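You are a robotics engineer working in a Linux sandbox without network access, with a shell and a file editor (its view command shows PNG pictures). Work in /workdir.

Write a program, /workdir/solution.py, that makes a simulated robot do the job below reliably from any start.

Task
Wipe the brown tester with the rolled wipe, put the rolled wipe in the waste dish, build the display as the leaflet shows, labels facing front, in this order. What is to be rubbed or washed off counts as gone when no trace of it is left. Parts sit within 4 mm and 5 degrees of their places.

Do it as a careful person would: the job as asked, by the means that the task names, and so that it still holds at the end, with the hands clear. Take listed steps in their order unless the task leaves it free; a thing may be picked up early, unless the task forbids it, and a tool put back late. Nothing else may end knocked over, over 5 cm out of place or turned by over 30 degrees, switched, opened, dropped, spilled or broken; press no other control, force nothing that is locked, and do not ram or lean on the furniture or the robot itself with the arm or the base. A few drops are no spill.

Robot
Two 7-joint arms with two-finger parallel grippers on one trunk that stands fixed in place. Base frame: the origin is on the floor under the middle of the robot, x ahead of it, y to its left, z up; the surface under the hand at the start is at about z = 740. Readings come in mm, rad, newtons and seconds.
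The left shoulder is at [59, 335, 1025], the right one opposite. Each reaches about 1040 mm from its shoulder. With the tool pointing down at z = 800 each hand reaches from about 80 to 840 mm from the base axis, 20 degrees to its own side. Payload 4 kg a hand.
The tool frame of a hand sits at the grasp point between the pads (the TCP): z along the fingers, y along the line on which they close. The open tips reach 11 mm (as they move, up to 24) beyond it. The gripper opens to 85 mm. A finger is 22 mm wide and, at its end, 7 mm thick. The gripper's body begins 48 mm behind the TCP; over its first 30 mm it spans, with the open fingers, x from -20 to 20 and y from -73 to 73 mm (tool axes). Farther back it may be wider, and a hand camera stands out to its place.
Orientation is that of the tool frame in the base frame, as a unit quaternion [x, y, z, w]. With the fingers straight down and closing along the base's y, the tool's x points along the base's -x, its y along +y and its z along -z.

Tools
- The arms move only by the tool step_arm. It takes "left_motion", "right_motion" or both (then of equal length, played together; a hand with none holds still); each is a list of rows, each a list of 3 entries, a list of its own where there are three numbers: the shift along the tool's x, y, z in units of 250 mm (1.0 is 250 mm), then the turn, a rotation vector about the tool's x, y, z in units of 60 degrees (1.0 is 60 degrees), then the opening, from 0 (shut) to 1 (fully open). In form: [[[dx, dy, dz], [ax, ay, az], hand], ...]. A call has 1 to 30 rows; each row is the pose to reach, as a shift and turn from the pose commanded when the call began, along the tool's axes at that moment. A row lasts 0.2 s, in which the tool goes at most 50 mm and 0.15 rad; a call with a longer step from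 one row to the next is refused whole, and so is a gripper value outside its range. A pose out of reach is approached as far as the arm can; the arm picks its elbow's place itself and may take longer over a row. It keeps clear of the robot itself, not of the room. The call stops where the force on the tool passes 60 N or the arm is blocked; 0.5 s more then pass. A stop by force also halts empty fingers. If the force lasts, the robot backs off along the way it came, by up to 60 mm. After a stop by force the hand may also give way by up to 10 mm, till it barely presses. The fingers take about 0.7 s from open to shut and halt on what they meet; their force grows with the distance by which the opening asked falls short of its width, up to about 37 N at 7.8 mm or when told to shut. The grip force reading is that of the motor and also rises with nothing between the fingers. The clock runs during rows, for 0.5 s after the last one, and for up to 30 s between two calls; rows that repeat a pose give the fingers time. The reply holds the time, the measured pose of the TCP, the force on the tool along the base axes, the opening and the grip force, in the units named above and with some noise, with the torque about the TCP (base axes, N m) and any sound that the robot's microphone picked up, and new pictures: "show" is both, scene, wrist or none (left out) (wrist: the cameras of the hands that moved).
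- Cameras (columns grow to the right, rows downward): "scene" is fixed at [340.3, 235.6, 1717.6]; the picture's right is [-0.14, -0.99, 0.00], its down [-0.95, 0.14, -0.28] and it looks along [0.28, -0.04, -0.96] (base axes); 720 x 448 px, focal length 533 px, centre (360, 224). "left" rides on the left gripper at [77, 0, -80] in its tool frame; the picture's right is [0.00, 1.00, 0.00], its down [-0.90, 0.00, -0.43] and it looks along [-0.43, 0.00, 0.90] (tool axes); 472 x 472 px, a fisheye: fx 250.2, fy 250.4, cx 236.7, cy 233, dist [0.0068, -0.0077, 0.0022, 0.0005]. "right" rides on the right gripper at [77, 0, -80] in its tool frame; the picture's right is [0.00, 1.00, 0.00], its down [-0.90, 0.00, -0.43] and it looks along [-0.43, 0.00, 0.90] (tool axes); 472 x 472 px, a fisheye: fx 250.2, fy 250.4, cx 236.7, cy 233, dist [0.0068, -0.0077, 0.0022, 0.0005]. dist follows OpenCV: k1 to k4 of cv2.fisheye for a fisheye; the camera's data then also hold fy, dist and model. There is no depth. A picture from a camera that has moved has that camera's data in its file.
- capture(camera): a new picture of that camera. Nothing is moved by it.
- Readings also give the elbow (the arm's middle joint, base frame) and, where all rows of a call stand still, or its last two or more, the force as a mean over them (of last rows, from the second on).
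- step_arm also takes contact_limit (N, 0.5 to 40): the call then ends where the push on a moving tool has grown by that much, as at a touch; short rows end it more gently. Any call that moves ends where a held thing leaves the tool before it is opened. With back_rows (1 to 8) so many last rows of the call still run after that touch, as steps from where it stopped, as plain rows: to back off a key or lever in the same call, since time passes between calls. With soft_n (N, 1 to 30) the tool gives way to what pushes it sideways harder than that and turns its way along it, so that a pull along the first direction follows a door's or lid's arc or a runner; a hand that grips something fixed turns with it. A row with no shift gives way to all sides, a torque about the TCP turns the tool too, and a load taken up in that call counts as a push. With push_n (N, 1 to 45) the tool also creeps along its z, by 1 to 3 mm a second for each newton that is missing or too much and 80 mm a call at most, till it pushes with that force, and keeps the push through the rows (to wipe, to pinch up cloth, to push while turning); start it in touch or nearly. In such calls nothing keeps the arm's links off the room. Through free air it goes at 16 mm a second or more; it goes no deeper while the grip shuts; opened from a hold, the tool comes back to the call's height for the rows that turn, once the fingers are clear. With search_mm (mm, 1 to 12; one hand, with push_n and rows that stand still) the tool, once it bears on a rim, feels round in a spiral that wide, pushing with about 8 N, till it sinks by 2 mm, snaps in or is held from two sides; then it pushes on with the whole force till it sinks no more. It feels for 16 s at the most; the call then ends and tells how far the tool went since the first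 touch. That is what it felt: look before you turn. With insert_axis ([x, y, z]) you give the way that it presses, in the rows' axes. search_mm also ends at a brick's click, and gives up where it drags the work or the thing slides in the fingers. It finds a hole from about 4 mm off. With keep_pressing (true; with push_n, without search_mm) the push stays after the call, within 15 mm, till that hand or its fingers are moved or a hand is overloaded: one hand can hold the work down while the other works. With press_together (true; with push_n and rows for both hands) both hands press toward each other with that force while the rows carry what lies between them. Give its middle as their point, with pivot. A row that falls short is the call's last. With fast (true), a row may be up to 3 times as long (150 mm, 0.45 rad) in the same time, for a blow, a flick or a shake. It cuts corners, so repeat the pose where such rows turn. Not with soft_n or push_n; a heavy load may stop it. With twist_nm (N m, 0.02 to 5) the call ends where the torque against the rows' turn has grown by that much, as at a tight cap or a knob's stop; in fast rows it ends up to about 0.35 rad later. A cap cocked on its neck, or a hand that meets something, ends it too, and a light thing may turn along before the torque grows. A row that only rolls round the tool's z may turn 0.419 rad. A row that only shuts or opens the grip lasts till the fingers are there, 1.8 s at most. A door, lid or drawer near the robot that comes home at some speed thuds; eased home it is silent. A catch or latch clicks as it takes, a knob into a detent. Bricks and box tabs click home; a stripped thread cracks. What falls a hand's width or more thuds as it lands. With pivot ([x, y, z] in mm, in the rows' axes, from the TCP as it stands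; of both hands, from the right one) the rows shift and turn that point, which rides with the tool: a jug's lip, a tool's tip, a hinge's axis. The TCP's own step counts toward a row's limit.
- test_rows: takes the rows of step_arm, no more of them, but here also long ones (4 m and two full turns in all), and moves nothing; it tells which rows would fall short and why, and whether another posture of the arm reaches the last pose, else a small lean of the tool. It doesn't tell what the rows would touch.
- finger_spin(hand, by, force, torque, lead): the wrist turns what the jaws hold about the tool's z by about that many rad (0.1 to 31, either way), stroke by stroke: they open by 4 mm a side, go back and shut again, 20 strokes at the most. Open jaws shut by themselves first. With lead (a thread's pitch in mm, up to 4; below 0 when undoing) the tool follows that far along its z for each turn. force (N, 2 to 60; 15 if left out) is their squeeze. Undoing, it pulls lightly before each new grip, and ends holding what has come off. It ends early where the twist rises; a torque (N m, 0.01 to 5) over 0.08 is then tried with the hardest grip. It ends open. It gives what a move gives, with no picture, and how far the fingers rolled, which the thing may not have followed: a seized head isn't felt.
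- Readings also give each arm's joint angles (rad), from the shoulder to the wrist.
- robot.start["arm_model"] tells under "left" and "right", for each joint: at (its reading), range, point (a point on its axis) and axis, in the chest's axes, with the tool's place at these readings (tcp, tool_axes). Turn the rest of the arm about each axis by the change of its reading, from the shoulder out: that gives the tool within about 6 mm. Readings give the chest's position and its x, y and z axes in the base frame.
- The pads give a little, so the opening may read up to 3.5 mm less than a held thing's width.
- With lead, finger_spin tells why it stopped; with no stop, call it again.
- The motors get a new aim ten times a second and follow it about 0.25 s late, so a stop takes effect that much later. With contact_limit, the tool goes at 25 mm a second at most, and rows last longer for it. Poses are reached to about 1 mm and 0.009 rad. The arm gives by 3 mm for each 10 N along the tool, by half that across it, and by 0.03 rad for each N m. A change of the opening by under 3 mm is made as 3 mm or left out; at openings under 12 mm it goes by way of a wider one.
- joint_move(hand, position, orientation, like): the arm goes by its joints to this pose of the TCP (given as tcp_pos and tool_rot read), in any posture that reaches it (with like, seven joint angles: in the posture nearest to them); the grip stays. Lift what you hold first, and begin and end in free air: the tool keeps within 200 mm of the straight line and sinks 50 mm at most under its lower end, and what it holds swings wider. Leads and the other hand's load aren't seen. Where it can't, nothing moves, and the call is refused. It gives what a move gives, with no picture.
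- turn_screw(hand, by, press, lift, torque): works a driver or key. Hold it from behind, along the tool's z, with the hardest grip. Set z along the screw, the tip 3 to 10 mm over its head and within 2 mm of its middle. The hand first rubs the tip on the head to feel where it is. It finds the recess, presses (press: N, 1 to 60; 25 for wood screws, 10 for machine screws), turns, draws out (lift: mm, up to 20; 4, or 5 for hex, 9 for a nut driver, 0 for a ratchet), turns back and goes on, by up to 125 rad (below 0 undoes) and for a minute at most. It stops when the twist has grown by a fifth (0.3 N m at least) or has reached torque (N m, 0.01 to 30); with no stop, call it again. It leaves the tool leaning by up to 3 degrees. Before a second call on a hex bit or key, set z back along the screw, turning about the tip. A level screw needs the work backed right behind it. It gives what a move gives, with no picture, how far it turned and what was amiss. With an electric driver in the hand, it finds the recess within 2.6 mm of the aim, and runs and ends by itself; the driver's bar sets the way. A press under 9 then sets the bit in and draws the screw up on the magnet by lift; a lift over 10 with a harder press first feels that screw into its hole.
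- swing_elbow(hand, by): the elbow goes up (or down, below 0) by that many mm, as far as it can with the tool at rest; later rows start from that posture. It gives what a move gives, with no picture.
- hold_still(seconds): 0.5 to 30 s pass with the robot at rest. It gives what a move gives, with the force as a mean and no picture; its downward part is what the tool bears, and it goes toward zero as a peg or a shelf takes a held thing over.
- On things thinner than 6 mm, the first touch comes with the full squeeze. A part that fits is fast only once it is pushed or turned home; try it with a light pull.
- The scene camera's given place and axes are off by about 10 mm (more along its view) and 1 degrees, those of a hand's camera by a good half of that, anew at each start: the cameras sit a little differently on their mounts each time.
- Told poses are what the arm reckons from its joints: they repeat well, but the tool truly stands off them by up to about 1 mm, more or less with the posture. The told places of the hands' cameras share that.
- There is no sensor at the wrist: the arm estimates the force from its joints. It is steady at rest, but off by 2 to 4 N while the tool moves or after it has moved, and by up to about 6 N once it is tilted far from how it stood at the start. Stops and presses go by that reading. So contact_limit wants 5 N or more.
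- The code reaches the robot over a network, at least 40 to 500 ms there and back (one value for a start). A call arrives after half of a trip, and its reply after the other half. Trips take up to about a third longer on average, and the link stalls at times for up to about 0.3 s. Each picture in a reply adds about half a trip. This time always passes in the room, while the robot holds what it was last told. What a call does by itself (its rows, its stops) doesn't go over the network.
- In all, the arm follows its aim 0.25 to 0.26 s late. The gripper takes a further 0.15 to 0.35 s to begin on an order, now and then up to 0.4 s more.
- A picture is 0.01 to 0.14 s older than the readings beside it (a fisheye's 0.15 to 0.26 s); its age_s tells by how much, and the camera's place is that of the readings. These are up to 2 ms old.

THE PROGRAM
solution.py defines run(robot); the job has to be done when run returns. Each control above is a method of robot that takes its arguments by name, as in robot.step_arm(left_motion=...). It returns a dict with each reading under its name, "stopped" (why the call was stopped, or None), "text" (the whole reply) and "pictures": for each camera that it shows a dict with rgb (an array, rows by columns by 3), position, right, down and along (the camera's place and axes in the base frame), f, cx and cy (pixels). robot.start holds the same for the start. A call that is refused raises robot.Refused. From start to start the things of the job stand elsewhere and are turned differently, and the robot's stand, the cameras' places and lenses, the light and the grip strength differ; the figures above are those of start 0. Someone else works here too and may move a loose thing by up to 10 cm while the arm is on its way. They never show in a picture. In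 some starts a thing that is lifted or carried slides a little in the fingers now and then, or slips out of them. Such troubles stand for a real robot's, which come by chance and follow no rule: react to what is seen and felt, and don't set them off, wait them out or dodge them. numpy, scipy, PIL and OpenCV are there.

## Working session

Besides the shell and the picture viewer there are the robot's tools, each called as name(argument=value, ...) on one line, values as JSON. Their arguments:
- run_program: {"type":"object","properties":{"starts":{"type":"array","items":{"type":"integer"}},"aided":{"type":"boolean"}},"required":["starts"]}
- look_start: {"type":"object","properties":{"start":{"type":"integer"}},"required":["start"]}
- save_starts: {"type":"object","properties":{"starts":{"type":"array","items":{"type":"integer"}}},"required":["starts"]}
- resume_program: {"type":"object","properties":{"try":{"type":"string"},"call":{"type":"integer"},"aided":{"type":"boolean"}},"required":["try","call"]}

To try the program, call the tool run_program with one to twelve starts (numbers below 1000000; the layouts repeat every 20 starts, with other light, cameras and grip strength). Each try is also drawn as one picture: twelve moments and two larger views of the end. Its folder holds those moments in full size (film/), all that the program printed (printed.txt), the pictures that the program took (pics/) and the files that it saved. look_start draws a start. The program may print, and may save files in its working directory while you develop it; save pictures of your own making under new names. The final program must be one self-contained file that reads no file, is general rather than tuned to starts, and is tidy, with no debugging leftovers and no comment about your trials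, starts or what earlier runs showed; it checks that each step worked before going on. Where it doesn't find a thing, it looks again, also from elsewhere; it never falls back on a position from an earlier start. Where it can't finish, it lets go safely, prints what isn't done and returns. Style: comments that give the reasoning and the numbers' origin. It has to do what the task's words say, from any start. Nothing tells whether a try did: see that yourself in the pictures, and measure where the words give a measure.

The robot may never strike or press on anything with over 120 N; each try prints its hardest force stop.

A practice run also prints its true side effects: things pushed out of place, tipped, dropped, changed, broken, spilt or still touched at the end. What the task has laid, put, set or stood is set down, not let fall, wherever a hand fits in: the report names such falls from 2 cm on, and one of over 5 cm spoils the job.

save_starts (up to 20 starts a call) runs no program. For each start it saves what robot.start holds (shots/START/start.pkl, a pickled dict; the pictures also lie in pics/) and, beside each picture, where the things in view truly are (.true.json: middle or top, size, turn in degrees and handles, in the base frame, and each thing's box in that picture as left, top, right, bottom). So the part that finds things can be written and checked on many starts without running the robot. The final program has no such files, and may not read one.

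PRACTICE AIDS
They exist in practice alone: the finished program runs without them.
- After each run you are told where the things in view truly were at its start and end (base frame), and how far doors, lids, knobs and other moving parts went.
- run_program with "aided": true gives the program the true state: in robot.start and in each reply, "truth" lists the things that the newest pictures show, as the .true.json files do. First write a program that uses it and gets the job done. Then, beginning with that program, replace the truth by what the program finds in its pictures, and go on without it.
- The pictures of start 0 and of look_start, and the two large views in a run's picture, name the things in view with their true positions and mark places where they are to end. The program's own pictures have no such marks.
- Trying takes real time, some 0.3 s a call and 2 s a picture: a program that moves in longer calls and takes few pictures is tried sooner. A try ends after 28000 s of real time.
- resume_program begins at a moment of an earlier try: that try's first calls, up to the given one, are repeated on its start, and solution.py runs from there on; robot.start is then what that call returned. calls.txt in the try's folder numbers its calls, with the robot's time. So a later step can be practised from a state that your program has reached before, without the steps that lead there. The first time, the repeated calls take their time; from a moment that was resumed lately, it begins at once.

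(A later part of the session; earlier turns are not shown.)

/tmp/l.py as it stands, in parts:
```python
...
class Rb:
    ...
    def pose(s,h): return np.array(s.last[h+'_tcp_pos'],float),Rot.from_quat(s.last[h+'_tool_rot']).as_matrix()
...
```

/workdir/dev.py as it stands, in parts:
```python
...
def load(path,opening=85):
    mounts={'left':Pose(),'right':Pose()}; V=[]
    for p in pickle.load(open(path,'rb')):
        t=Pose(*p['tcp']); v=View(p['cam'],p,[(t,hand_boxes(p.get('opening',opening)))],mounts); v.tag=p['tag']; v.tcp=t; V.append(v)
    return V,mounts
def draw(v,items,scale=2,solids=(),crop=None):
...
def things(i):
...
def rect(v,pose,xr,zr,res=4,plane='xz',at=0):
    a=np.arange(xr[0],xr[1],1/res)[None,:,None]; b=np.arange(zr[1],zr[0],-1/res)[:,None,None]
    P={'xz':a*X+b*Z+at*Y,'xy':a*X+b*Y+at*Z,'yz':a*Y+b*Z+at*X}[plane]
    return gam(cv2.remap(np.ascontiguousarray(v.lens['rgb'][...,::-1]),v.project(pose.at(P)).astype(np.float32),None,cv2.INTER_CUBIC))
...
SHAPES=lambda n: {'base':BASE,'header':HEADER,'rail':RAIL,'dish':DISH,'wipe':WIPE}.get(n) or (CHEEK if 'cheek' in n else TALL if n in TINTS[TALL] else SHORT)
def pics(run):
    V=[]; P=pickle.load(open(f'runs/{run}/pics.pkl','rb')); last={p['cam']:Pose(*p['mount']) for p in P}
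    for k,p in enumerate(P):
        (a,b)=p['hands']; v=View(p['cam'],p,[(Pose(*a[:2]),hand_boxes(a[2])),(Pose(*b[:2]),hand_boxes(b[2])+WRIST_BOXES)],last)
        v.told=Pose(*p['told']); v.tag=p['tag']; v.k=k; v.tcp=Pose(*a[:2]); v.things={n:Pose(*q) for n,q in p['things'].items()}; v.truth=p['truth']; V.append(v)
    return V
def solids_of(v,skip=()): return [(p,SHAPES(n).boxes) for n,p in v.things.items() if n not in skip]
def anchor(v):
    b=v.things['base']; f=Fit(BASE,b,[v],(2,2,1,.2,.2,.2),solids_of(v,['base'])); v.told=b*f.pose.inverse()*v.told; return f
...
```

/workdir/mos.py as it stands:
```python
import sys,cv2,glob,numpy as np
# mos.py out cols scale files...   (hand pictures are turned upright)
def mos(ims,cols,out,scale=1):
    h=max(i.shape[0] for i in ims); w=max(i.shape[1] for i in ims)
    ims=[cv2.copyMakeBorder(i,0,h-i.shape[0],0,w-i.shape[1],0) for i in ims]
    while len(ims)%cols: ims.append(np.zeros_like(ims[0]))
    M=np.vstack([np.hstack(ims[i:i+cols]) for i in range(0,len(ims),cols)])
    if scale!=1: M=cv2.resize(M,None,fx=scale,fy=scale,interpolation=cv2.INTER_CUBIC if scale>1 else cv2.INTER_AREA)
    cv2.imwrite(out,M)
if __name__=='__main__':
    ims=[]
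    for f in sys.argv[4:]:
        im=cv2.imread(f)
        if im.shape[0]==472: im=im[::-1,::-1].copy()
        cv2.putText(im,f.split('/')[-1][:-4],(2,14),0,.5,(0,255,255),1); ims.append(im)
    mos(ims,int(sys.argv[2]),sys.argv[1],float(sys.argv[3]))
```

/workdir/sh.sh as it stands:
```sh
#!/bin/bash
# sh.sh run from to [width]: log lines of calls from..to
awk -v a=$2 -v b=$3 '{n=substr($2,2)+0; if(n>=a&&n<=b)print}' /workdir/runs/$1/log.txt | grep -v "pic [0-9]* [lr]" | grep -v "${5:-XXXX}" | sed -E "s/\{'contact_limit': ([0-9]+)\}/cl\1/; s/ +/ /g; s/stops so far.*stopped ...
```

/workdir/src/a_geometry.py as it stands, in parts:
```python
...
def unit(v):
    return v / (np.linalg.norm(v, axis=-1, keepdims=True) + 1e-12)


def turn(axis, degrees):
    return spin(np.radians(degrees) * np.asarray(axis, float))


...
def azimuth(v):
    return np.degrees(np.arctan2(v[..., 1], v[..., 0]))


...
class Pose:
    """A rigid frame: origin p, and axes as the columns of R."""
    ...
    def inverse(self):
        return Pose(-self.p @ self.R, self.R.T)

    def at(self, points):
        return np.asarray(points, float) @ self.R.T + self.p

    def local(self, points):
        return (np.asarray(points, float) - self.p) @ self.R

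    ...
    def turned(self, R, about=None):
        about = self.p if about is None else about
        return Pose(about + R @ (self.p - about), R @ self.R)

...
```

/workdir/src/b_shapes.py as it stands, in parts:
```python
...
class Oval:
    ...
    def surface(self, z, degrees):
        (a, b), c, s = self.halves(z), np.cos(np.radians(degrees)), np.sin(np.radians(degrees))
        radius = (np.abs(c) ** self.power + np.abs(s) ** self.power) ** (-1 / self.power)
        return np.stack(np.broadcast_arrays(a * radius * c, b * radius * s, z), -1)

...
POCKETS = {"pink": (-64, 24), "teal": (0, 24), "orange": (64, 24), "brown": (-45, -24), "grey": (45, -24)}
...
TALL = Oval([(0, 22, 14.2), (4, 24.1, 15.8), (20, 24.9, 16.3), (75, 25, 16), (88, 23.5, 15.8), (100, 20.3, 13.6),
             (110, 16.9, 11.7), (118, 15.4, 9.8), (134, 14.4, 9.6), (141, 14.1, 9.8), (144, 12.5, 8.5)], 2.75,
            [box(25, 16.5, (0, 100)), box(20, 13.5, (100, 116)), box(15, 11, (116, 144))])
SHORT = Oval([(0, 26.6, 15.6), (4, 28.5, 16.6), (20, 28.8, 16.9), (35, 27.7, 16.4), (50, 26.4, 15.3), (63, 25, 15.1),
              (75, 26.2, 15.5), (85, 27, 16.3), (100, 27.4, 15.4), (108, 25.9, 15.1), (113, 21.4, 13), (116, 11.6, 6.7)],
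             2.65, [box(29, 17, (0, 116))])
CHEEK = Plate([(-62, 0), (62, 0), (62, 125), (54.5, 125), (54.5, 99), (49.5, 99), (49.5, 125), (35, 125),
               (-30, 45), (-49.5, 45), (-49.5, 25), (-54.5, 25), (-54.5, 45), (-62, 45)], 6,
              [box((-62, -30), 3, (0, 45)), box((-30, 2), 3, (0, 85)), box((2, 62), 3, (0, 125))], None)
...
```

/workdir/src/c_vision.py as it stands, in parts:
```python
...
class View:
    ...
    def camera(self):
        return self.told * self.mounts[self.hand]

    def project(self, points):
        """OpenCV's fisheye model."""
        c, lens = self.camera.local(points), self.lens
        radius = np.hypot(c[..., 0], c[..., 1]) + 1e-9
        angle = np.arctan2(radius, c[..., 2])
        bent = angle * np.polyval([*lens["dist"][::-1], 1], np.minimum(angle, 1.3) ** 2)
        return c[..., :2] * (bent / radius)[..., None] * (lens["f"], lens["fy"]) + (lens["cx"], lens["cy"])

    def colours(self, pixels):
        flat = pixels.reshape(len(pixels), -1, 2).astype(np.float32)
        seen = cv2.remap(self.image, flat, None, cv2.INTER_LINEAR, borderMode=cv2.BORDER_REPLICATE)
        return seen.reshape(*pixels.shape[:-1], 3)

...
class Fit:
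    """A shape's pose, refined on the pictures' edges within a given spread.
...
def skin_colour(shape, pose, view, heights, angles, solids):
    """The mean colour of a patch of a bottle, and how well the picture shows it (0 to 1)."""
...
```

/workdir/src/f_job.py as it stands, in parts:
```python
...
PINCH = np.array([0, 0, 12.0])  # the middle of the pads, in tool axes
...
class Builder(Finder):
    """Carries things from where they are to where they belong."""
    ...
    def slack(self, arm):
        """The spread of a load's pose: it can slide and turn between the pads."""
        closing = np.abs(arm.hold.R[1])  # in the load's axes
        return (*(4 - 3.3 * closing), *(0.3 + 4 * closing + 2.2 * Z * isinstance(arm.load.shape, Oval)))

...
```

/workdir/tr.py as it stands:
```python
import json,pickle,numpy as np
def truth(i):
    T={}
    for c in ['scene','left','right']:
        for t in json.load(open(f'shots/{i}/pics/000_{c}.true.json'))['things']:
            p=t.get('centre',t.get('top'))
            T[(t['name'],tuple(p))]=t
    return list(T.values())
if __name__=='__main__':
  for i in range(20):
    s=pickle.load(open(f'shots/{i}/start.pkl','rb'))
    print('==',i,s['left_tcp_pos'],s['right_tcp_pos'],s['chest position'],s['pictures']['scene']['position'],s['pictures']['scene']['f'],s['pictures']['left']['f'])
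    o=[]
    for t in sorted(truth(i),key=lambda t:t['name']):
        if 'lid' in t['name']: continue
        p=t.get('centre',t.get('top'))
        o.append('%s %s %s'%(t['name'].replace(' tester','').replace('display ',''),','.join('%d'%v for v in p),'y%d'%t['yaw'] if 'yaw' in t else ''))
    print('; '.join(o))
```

View /workdir/v/a.png

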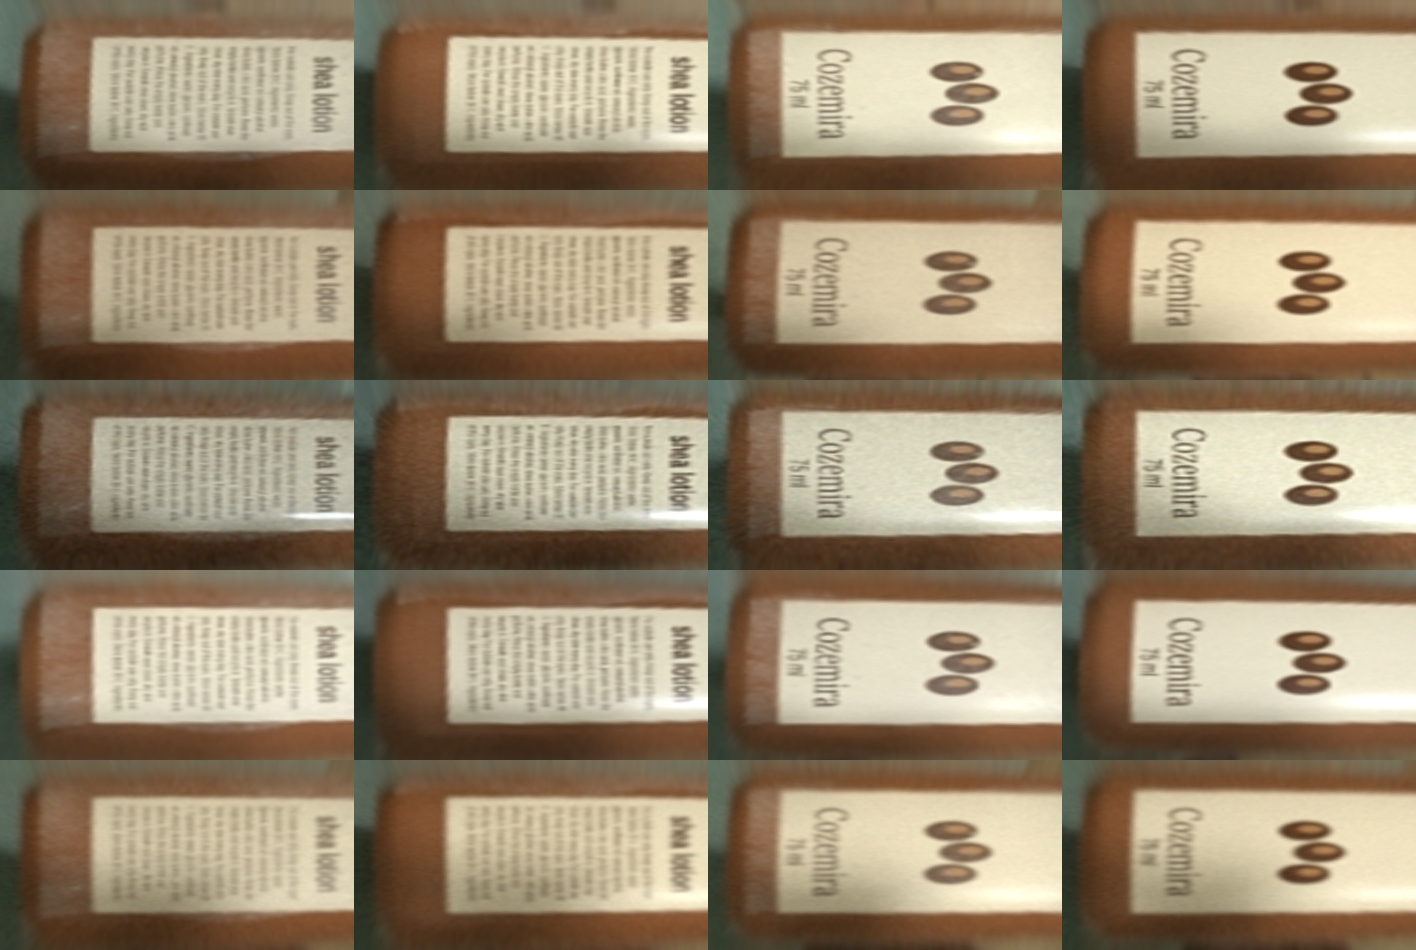

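```bash
cd /workdir; cat > t38.py <<'E'
from dev import *
def profile(v,pose):
    a0=round(azimuth(pose.local(v.camera.p))/90)*90
    c=v.colours(v.project(pose.at(SHORT.surface(np.arange(0,100)[:,None],a0+np.arange(-30,31,3.)))))+1
    return np.median(np.log(c[...,2]/c[...,0]),1),np.median(c[...,1],1)
for s in (160,42,45,47,48,52,55,59):
    run=f'023_start{s}'; V=pics(run); P=pickle.load(open(f'runs/{run}/pics.pkl','rb'))
    W=[(v,Pose(*P[v.k]['fit'])) for v in V if 'fit' in P[v.k]]
    white=np.median(profile(*W[2])[0][20:32])
    for b in (0,1):
        o=[]
        for k in range(4):
            t,g=profile(*W[2*k+b]); t=t-white; e=4+np.diff(g[4:19]).argmax()
            zs=[(8,22),(30,48),(56,72),(82,88)] if k%2==0 else [(e-3,e-1),(81,87)]
            o.append(' '.join('%3d'%(-100*np.median(t[a:b_])) for a,b_ in zs)+(' e%d'%e if k%2 else ''))
        print('%3d'%s,' | '.join(o))
E
python3 t38.py; cat > t39.py <<'E'
from dev import *
rows=[]
for s in (160,42,45,47,48,52,55,59):
    V=pics(f'023_start{s}'); L=[v for v in V if 'lid_view' in v.tag]; D=[v for v in V if 'discard' in v.tag]
    a=[rect(v,L[0].things['brown'] if v is L[0] else v.things['brown'],(-35,35),(-22,22),2.6,'xy',115) for v in L[:2]]
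    d=[rect(v,v.things['dish'],(-95,95),(-44,44),1.3,'xy',12) for v in D[:2]]
    h=min(x.shape[0] for x in a+d); rows.append(np.hstack([x[:h] for x in a+d]))
cv2.imwrite('v/a.png',np.hstack([np.vstack(rows[:4]),np.vstack(rows[4:])]))
E
python3 t39.py
```

```text
160  37  36  17   5 |  38   8 e12 |  45  28  21   8 |  35  -2 e9
160  66  65  64  63 |  64  63 e12 |  68  66  65  19 |  70  64 e9
 42  37  36  17   3 |  39   8 e12 |  46  28  21   7 |  37  -2 e8
 42  70  68  66  63 |  66  63 e12 |  69  66  65  63 |  68  62 e9
 45  35  34  15   5 |  37   9 e12 |  42  27  20   7 |  34  -2 e9
 45  67  64  64  63 |  61  61 e12 |  66  63  62  62 |  64  60 e9
 47  36  34  16   5 |  39   7 e12 |  45  29  21   8 |  35  -1 e9
 47  70  67  66  64 |  67  62 e12 |  70  66  65  65 |  72  63 e9
 48  36  34  16   5 |  38   9 e12 |  45  27  21   6 |  35  -2 e5
 48  67  64  62  61 |  63  61 e12 |  66  63  63  59 |  68  62 e9
 52  33  33  15   4 |  36   7 e12 |  43  27  20   6 |  33  -2 e9
 52  67  64  63  62 |  63  59 e13 |  68  64  63  62 |  67  58 e8
 55  35  33  15   3 |  38   7 e12 |  45  28  20   6 |  34  -3 e9
 55  70  67  65  64 |  65  63 e12 |  69  66  65  64 |  70  61 e8
 59  37  34  17   5 |  39   7 e12 |  45  28  22   7 |  34  -1 e9
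 59  70  66  66  65 |  63  61 e12 |  69  66  65  65 |  70  62 e9
```

View /workdir/v/a.png

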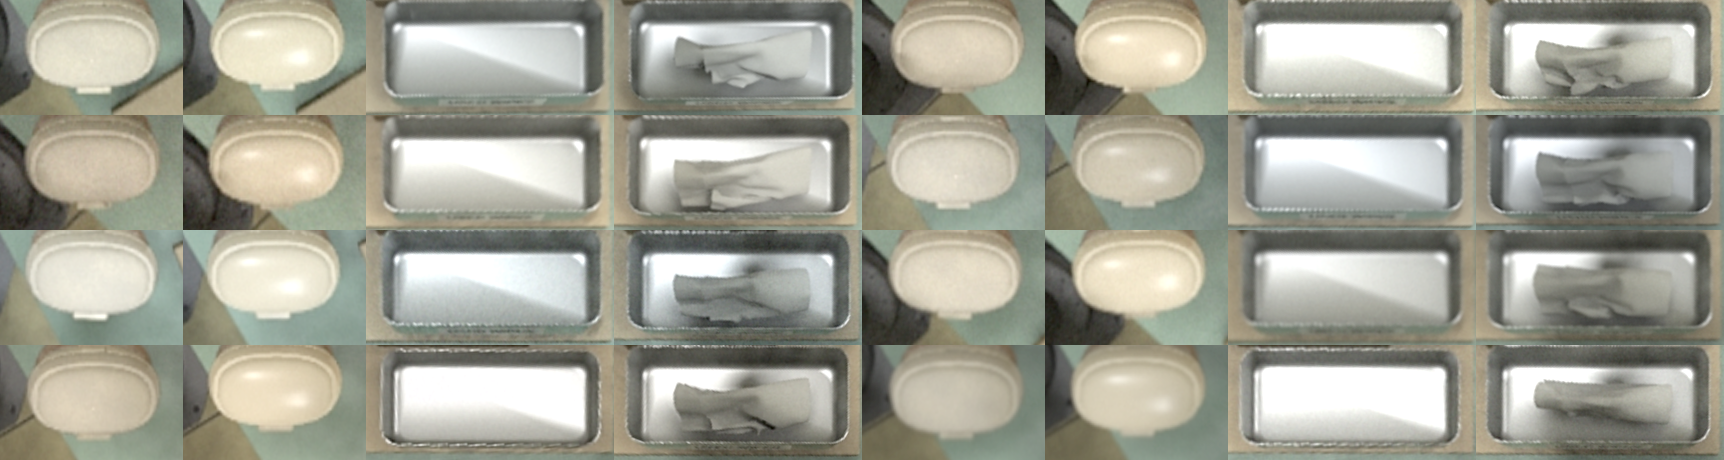

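```bash
cd /workdir; ./sh.sh 023_start45 203 233 210 "anchored\|settle" | tail -32
```

```text
#203 FIT grasp/refit CHEEK [48] sup 0.67 n 162 (679.2 552.8 748.3 y-90.9 t0.1) d [0. 0.1 -0.1 0.2 0. 0.1]
#207 grasp/set_opening L1 [678.2 524.8 859. ] o6.1 F[0.4 -0.9 0. ] q[-0.7 1.3 -1.4 0.9 1.3 1.6 1.4] 
#208 pick/move L4 [678.4 524.7 881.3] o6.1 F[0.1 -0.7 -0.8] q[-0.7 1.3 -1.4 0.8 1.3 1.7 1.4] 
#209 place/travel L30 [651.4 114.1 921.8] o6.1 F[0.5 0.2 0.7] q[0. 1.1 -1.1 0.9 0.9 1.6 -0.8] 
#210 place/travel L2 [651.3 114.1 902.1] o6.1 F[0. -1.1 -1.7] q[-0. 1.1 -1.1 0.9 0.9 1.5 -0.8] 
#211 look/travel R24 [566.6 -10.9 978.8] o73.1 F[-0.3 -0.6 0.3] q[-0.5 1.1 -1.4 1.5 0.3 0.7 -1. ] 
#213 FIT r2/refit CHEEK [49, 50] sup 0.40 n 260 (627.3 115.2 790.0 y-0.2 t0.7) d [3.6 1.2 -0.8 0. -0.5 0.1]
#213 REFIT_FROM_TWO_SIDES GAUGE first cheek slide [-2.6 1.2 -0.6 -0. -0.5 0.1]
#217 place/move cl8 L5 [649.1 112.6 877.5] o6.1 F[-0.8 -1.4 -0.7] q[-0. 1.1 -1.1 1. 0.9 1.5 -0.8] TOUCH2
#218 place/move L2 [649.6 113.2 877.4] o6.1 F[-1. -1. 0.4] q[-0. 1.1 -1.1 0.9 0.9 1.5 -0.8] 
#219 place/travel L4 [649.5 113.8 900.1] o6.1 F[0.8 -0.7 -0.1] q[0. 1.1 -1.1 0.9 0.9 1.5 -0.8] 
#220 travel/move R2 [568.1 -10.3 976.7] o73.1 F[-0.1 0.2 0.4] q[-0.5 1.1 -1.4 1.5 0.3 0.7 -1. ] 
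#222 FIT r2/refit CHEEK [51, 52] sup 0.43 n 262 (623.8 114.6 786.7 y0.3 t0.2) d [0.1 -0.1 -2. 0. -0. 0. ]
#222 REFIT_FROM_TWO_SIDES GAUGE first cheek slide [-2.7 1.1 -2.5 -0. -0.5 0.1]
#225 place/move cl8 L5 [650.2 113.1 877.5] o6.1 F[-0.5 -0.9 2. ] q[0. 1.1 -1.1 0.9 0.9 1.5 -0.8] TOUCH3
#226 place/move L2 [650. 113.9 878.3] o6.1 F[0.1 -1.6 0. ] q[-0. 1.1 -1.1 0.9 0.9 1.5 -0.8] 
#227 place/travel L4 [648.8 113.8 902.4] o6.1 F[-0.6 -1.3 -1.2] q[0. 1.1 -1.1 0.9 0.9 1.5 -0.8] 
#228 travel/move R2 [566.6 -9.5 976.8] o73.1 F[0.1 0.6 0.6] q[-0.5 1.1 -1.4 1.5 0.3 0.7 -1. ] 
#230 FIT r2/refit CHEEK [53, 54] sup 0.44 n 263 (624.3 115.2 788.2 y-0.1 t0.3) d [0.4 0.2 -0.5 0. -0.1 0.1]
#230 REFIT_FROM_TWO_SIDES GAUGE first cheek slide [-2.9 1.3 -3. -0.1 -0.6 0.2]
#231 EXC in install NoWay the left arm fell short of its aim
#232 recover/lift L3 [648.9 114.8 918.6] o6.1 F[0.3 -0.7 -1.3] q[0. 1.1 -1.1 0.9 0.9 1.6 -0.8] 
#232 EXC in recover NoWay the left arm fell short of its aim
#232 RECOVER done
#233 place/travel L4 [650. 113.3 903.7] o6.1 F[0.8 0.3 0.2] q[0. 1.1 -1.1 0.9 0.9 1.5 -0.8] 
```

```bash
cd /workdir; ./sh.sh 023_start47 318 342 150 "anchored" | tail -34
```

```text
#318 grasp/travel R28 [660.3 -178.4 949.7] o45.7 F[-0.2 1.4 1.2] q[-0.2 0.9 -1. 1.3 0.9 1.2 0.5] 
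#319 grasp/travel R13 [685.4 -200.4 949.5] o45.7 F[-0.9 0.7 0.2] q[-0. 1. -0.8 0.8 0.6 1.6 -0.3] 
#320 FIT grasp/refit TALL [79] sup 0.62 n 176 (685.4 -200.1 747.7 y103.5 t0.1) d [-0.1 -0.3 0.1 -0. 0. 0.1]
#320 FIT grasp/refit TALL [1, 2, 3, 4, 5, 6, 7, 8, 78, 79] sup 0.65 n 1251 (685.1 -200.1 747.3 y103.2 t0.0) d [-0. -0. -0.3 -0. 0.1 -0.2]
#321 grasp/move cl12 R5 [684.8 -200.1 888.9] o45.7 F[-0.8 0. 0.4] q[-0.1 1. -0.8 0.9 0.7 1.4 -0.3] 
#322 FIT grasp/refit TALL [80] sup 0.73 n 170 (685.2 -200.5 747.6 y103.7 t0.0) d [-0.4 -0.1 0.3 -0.1 -0. 0.5]
#322 FIT grasp/refit TALL [2, 3, 4, 5, 6, 7, 8, 78, 79, 80] sup 0.67 n 1255 (685.3 -200.3 747.3 y103.7 t0.0) d [-0.3 -0.2 0. -0.1 0. 0.5]
#323 settle/move R2 [684.9 -200. 889.3] o45.7 F[-0.8 0. 0.4] q[-0.1 1. -0.8 0.9 0.7 1.4 -0.3] 
#324 settle/move R2 [686.1 -200.2 890. ] o45.7 F[-0.3 1. -1.7] q[-0.1 1. -0.8 0.9 0.7 1.4 -0.3] 
#325 settle/move R2 [684.7 -199.5 890.6] o45.7 F[-0.3 -2.1 -1.1] q[-0.1 1. -0.8 0.9 0.7 1.4 -0.3] 
#326 grasp/set_opening R1 [684.7 -199.6 890.6] o29.5 F[-0.2 -2. -0.9] q[-0.1 1. -0.8 0.9 0.7 1.4 -0.3] 
#327 pick/move R4 [684.9 -200. 911.6] o28.4 F[0.2 0.4 -1.5] q[-0.1 1. -0.8 0.9 0.7 1.5 -0.3] 
#327 TRUTH teal [685.0, -200.0, 816.0] 102.0 -> [684.0, -202.0, 818.0] 101.0 tilt 1
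#328 place/travel R26 [588.4 20.1 994.7] o28.4 F[-1.1 -1. -0.1] q[0.3 1.1 -1.3 0.7 1. 1.8 2.1] 
#328 TRUTH teal [684.0, -202.0, 818.0] 101.0 -> [587.0, 19.0, 901.0] -103.0 tilt 0
#329 place/travel R5 [603.6 20. 945.6] o28.4 F[-0.3 0.4 -2.8] q[0.3 1.1 -1.3 0.7 1.1 1.7 2.2] 
#329 TRUTH teal [587.0, 19.0, 901.0] -103.0 -> [603.0, 19.0, 851.0] -96.0 tilt 0
#330 look/travel L20 [586.8 158.8 1024.7] o14.0 F[-4.9 3.4 -2.5] q[-0.9 0.8 -1.2 1.8 -0.4 0.4 -2.2] 
#332 FIT r2/refit TALL [81, 82] sup 0.51 n 259 (600.3 18.6 800.5 y-92.9 t1.7) d [0.2 -3.1 -1.9 -1.6 0. -2.9]
#332 REFIT_FROM_TWO_SIDES GAUGE teal slide [0.9 0.3 -2. 0. -1.6 -2.9]
#333 settle/move R6 [648.3 20. 934. ] o28.4 F[-1. -0.8 0.1] q[0.3 1.2 -1.2 0.5 1.1 1.7 2.4] 
#333 TRUTH teal [602.0, 19.0, 851.0] -96.0 -> [626.0, 18.0, 843.0] -93.0 tilt 17
#334 settle/move R2 [648.1 20.7 934.7] o28.4 F[-1.1 -0.4 -0.9] q[0.3 1.2 -1.2 0.5 1.1 1.7 2.4] 
#335 place/move cl8 R4 [648.4 20.6 920. ] o28.4 F[-0.6 -1.1 6.1] q[0.3 1.2 -1.2 0.5 1.1 1.7 2.4] 
#335 TRUTH teal [625.0, 19.0, 844.0] -93.0 -> [624.0, 20.0, 830.0] -93.0 tilt 19
#336 release/set_opening R1 [648.5 20.5 919.9] o45.4 F[-0.9 -0.9 1.4] q[0.3 1.2 -1.2 0.5 1.1 1.7 2.4] 
#336 TRUTH teal [624.0, 20.0, 830.0] -93.0 -> [631.0, 17.0, 826.0] -92.0 tilt 31
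#337 release/lift R5 [648. 21.3 975.9] o45.4 F[0.1 0.3 -1.9] q[0.4 1.2 -1.2 0.3 1.1 1.8 2.5] 
#338 look/travel L25 [502.4 158.8 1025.2] o14.0 F[-4.2 0.8 -0.2] q[-1.1 0.7 -1.6 2.1 0.8 0.3 -0.8] 
#339 look/travel L24 [521.9 82.8 1025. ] o14.0 F[-4.7 1. 1. ] q[-0.6 0.7 -1.6 2. 1.5 0.8 1.2] 
#340 look/travel L10 [533.7 66.7 974.3] o14.0 F[-4.2 0.5 0.9] q[-0.4 0.8 -1.4 2.1 1.7 0.9 1.7] 
#342 FIT r2/refit TALL [83, 84] sup 0.30 n 276 (648.2 18.8 776.5 y-89.8 t0.7) d [2.1 -0.9 1.5 0.4 0.4 0.5]
#342 EXC in install Moved the teal is not where it was
```

```bash
cd /workdir; ./sh.sh 023_start45 214 216 200; ./sh.sh 023_start45 231 231 200; cat > t35.py <<'E'
from dev import *
V=pics('023_start45'); W=pics('023_start47')
ims=[draw(V[49],[(CHEEK,V[49].things['first cheek'])],3,crop=270),draw(W[81],[(TALL,W[81].things['teal'])],3,crop=270),draw(W[82],[(TALL,W[82].things['teal'])],3,crop=270)]
cv2.imwrite('v/a.png',np.hstack(ims))
for k in (48,49,51,53): print([(t['centre'],t['yaw'],t['tilt']) for t in V[k].truth if 'cheek' in t['name']])
E
python3 t35.py
```

```text
#214 settle/move L4 [648.7 112.8 878.2] o6.1 F[-1.1 -0.8 0.4] q[-0. 1.1 -1.1 1. 0.9 1.5 -0.8] 
#215 settle/move L2 [650.1 113.1 877.9] o6.1 F[0.1 -1. 0.1] q[-0. 1.1 -1.1 0.9 0.9 1.5 -0.8] 
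#216 settle/move L2 [649. 112.9 877.6] o6.1 F[-0.3 -0.4 -0.3] q[-0. 1.1 -1.1 1. 0.9 1.5 -0.8] 
#231 settle/move L4 [648.8 113.7 889.1] o6.1 F[-3.3 1. 14.1] q[0. 1.1 -1.1 0.9 0.9 1.5 -0.8] 
#231 EXC in install NoWay the left arm fell short of its aim
[([680.0, 551.0, 810.0], -91.0, 0), ([631.0, 462.0, 810.0], -91.0, 0)]
[([628.0, 113.0, 836.0], 0.0, 1), ([631.0, 462.0, 810.0], -91.0, 0)]
[([625.0, 113.0, 835.0], 0.0, 0), ([631.0, 462.0, 810.0], -91.0, 0)]
[([625.0, 113.0, 836.0], 0.0, 0), ([631.0, 462.0, 810.0], -91.0, 0)]
```

View /workdir/v/a.png

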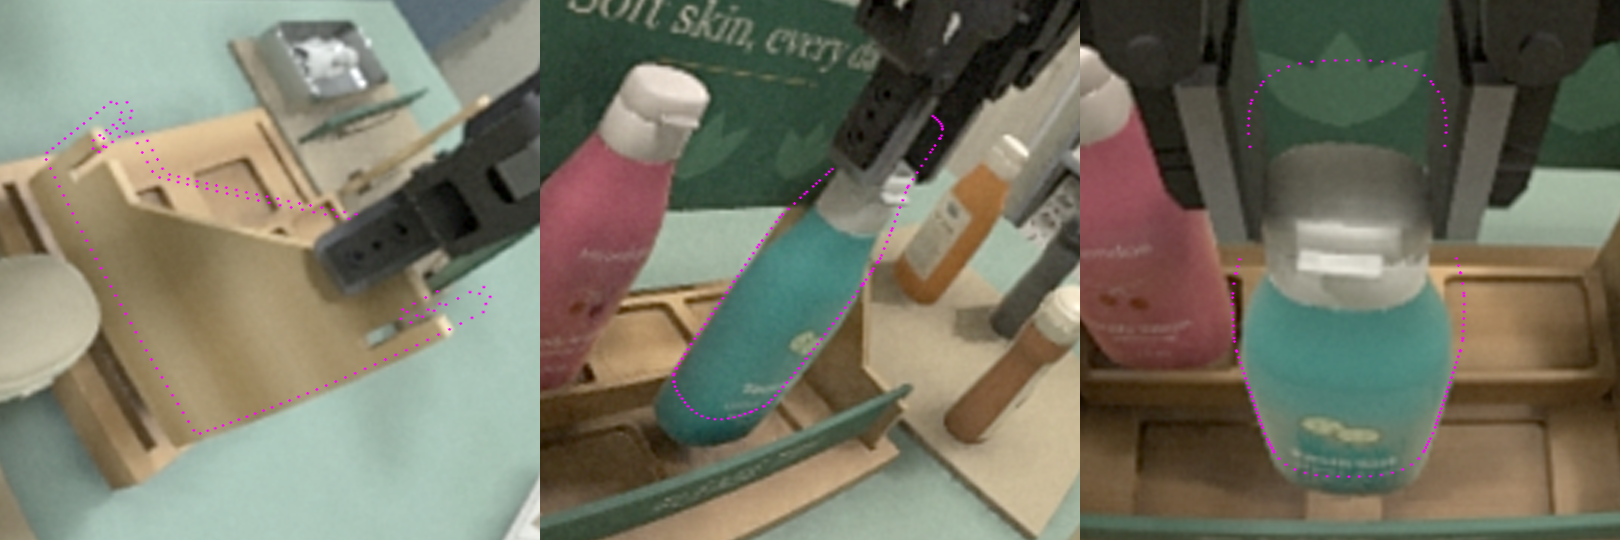

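```bash
cd /workdir; cat > t40.py <<'E'
from dev import *
class A: pass
def best(v2,name,R,sh,pose,solids):
    a=A(); a.hold=R.inverse()*pose; a.load=A(); a.load.shape=sh; sl=Builder.slack(None,a); c=R.R[:,1]; down=unit(c*c[2]-Z); out=[]
    for d in range(-7,29,7):
        for g in (0,-7,7):
            f=Fit(sh,pose.turned(turn(c,g),R.at(PINCH))+d*down,v2,sl,solids,(4,3,2,1.5)); out.append((f.support,d,g,f))
    return sorted(out,key=lambda e:-e[0])
t0=time.time(); n=0
for run in sys.argv[1:]:
    V=pics(run); P=pickle.load(open(f'runs/{run}/pics.pkl','rb')); o=[]
    for v in V:
        if v.tag.endswith('place/refit_from_two_sides') and 'side_view' in V[v.k-1].tag:
            name=min(v.things,key=lambda n:np.linalg.norm(v.things[n].at(np.mean(SHAPES(n).boxes,(0,1)))-v.tcp.at((0,0,45))))
            v2=[V[v.k-1],v]
            for w in v2: anchor(w)
            r=best(v2,name,v.tcp,SHAPES(name),v.things[name],solids_of(v,[name])); f=r[0][3]; n+=1
            other=[e[0] for e in r if np.linalg.norm(e[3].pose.p-f.pose.p)>4]
            o.append('%s %d/%d dz%.0f'%(name[:2],100*f.support,100*max(other+[0]),f.pose.p[2]-v.things[name].p[2]))
    print(run[-3:],' | '.join(o))
print((time.time()-t0)/n)
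E
python3 t40.py 023_start45 023_start47 023_start160 023_start55 | cut -c1-420; ./sh.sh 023_start52 179 226 140 "travel\|anchored" | head -24
```

```text
t45 br 61/53 dz1 | br 74/57 dz-0 | fi 62/45 dz-17 | fi 65/50 dz-16 | fi 65/45 dz-15 | fi 64/52 dz-14 | fi 64/47 dz-14 | fi 66/47 dz-14 | fi 67/51 dz-15 | fi 67/54 dz-16 | fi 67/57 dz-15 | fi 63/48 dz-16 | fi 69/58 dz-16 | fi 63/51 dz-16 | fi 64/43 dz-15 | fi 66/54 dz-15 | fi 63/44 dz-14 | fi 66/50 dz-15
t47 br 69/40 dz2 | br 71/48 dz1 | fi 72/57 dz1 | se 69/47 dz1 | he 81/42 dz1 | ra 63/39 dz-7 | pi 76/56 dz1 | te 74/50 dz-18
160 br 67/51 dz1 | br 72/60 dz-1 | fi 66/40 dz0 | se 71/49 dz1 | he 85/51 dz1 | ra 75/43 dz2 | pi 66/52 dz-1 | pi 75/58 dz0 | te 72/62 dz0 | or 70/52 dz0 | br 62/56 dz0 | gr 60/58 dz1
t55 br 58/51 dz3 | br 66/52 dz-1 | fi 62/47 dz2 | se 64/50 dz1 | he 77/45 dz-5 | ra 60/41 dz2 | pi 65/64 dz-5 | te 54/47 dz-4 | te 60/51 dz-0 | or 60/49 dz0 | br 59/46 dz0 | gr 59/46 dz-3
0.5541163301467895
#179 EXC in put_aside Dropped the brown is not where it was
#180 recover/lift R3 [590.8 -167.1 924.2] o0.0 F[-0.1 0.2 -0.6] q[0.5 0.7 0.3 1.3 -0.2 1.2 -0.2] 
#180 TRUTH brown [498.0, 103.0, 826.0] -43.0 -> [642.0, -218.0, 765.0] -149.0 tilt 91
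#180 TRUTH grey [663.0, -314.0, 801.0] -69.0 -> [673.0, -337.0, 801.0] -77.0 tilt 0
#186 FIT recover/find_again SHORT [43, 44, 45] sup 0.16 n 430 (590.0 -166.2 748.0 y-86.2 t0.0) d [-1.9 1.4 0. 0. -0. 4.1]
#186 FIT recover/find_again TALL [43, 44, 45] sup 0.79 n 427 (730.1 -133.1 747.5 y-68.2 t0.1) d [-0.1 0. -0.4 0. -0. -1.6]
#186 FIT recover/find_again TALL [43, 44, 45] sup 0.71 n 405 (725.7 -220.2 747.8 y-74.9 t0.0) d [-0.1 -0. -0.4 0. 0. -0.8]
#186 FIT recover/find_again SHORT [43, 44, 45] sup 0.30 n 318 (658.0 -313.8 747.8 y-67.6 t0.1) d [-1.7 -4.3 -0. 0. 0. 2.1]
#186 FIT relocate/confirmed SHORT [43, 44, 45] sup 0.54 n 401 (672.9 -267.9 758.3 y-149.1 t85.1) d [5.7 -2.6 -1.6 -4.9 -0.9 7.6]
#186 FIT relocate/confirmed SHORT [43, 44, 45] sup 0.40 n 394 (684.4 -281.0 758.1 y-149.6 t90.3) d [2.8 -2.8 0.1 0.2 -1. 13.5]
#186 FIT relocate/confirmed SHORT [43, 44, 45] sup 0.48 n 408 (615.5 -168.1 761.4 y34.1 t95.2) d [-2.5 0.5 2.4 5.1 2.1 -10.9]
#186 FIT relocate/confirmed SHORT [43, 44, 45] sup 0.48 n 412 (625.2 -180.0 752.6 y30.3 t89.3) d [-0.6 -8.3 -1.2 -0.6 -1.1 -16.3]
#186 FIT relocate/confirmed SHORT [43, 44, 45] sup 0.41 n 391 (659.7 -250.0 771.2 y-149.6 t86.7) d [1.3 -6.7 0.4 -3.8 -1.8 23.9]
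#186 FIT relocate/confirmed SHORT [43, 44, 45] sup 0.37 n 396 (613.9 -174.6 769.3 y36.6 t89.1) d [-3.1 -8.6 0.3 -1.7 5.2 -16.3]
#186 FIT relocate/confirmed SHORT [43, 44, 45] sup 0.41 n 398 (602.0 -155.2 777.5 y31.3 t95.4) d [-0.9 -0.4 4.7 5.4 -0.2 -1.4]
#186 FIT relocate/confirmed SHORT [43, 44, 45] sup 0.77 n 280 (672.3 -337.1 747.8 y-74.0 t0.0) d [4.3 2.2 -0.2 -0. -0. -5.9]
#186 FIT relocate/confirmed SHORT [43, 44, 45] sup 0.54 n 272 (677.1 -343.6 740.2 y-75.5 t0.0) d [-2. 1.3 0.2 0. 0. -7.4]
#186 FIT relocate/confirmed SHORT [43, 44, 45] sup 0.57 n 283 (673.6 -338.0 740.2 y-74.5 t0.0) d [5.3 -3.2 0.2 0. 0. -6.4]
#186 FIT relocate/confirmed SHORT [43, 44, 45] sup 0.54 n 398 (673.1 -267.9 758.2 y-148.9 t84.9) d [5.7 -2.7 -1.9 -5.2 -0.8 9.2]
#186 FIT relocate/confirmed SHORT [43, 44, 45] sup 0.40 n 394 (684.4 -281.0 758.0 y-149.6 t90.3) d [3. -2.9 -0.1 0.2 -1.1 13.4]
#186 FIT relocate/confirmed SHORT [43, 44, 45] sup 0.48 n 408 (615.6 -168.0 761.0 y34.0 t95.0) d [-2.5 0.1 2.6 4.8 2. -11. ]
#186 FIT relocate/confirmed SHORT [43, 44, 45] sup 0.48 n 418 (625.6 -179.9 752.5 y30.0 t89.3) d [-0.4 -8.4 -0.9 -0.5 -1.3 -17.1]
#186 FIT relocate/confirmed SHORT [43, 44, 45] sup 0.41 n 391 (659.7 -250.1 771.3 y-149.5 t86.6) d [1.5 -6.6 0. -3.9 -1.7 24.1]
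#186 FIT relocate/confirmed SHORT [43, 44, 45] sup 0.54 n 92 (793.5 -427.2 779.7 y-143.6 t90.3) d [-1.4 1.8 -3.6 0.3 1. 0.4]
```

```bash
cd /workdir; cat > t41.py <<'E'
from dev import *
for run in ('023_start52','023_start47','021_start27'):
    V=pics(run); F=[v for v in V if 'find_again' in v.tag]
    print(run,' '.join('%d%s%s'%(v.k,v.hand[0],'a' if 'around' in v.tag else '') for v in F[:32]))
V=pics('023_start52'); T=V[19].things
for n in POCKETS:
    sh=SHAPES(n); o=[]
    for v in V[:18]:
        c,w=skin_colour(sh,T[n],v,sh.height-np.array((40,34)),range(0,360,20),[(p,SHAPES(m).boxes) for m,p in T.items() if m!=n])
        if w>.1: o.append(v.hand[0]+'%d,%d,%d'%tuple(c))
    print(n,*o[:9])
W=pics('023_start47'); U=pics('021_start27')
ims=[draw(v,[],1) for v in [V[43],V[44],V[45]]]; ims2=[draw(v,[],1) for v in [w for w in W if 'around' in w.tag][:3]]
cv2.imwrite('v/a.png',np.vstack([np.hstack(ims),np.hstack(ims2)]))
E
python3 t41.py
```

```text
023_start52 43ra 44ra 45ra 46r 47r 48r 49r 50r 51r 52l 53l 54l 55l 56l 57l 58l 59l 60l 61l 62l 63l 116ra 117ra 118ra 119r 120r 121r 122r 123r 124r 125l 126l
023_start47 85ra 86ra 87ra 88r 89r 90r 91r 92r 93r 94l 95l 96l 97l 98l 99l 100l 101l 102l 103l 104l 105l 108ra 109ra 110ra 111r 112r 113r 114r 115r 116r 117l 118l
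021_start27 85ra 86ra 87ra
pink r121,61,69 r107,51,58 r105,48,55
teal r41,86,80 r39,86,80 r46,87,80 r40,87,81 r47,91,85 r42,90,85 r42,89,83 l41,89,86
orange r148,94,49 r134,83,42 r135,83,40 r140,89,46 r143,91,47
brown r77,70,55 l94,85,71 l79,71,59
grey r61,63,56 r54,54,49 r55,56,51
```

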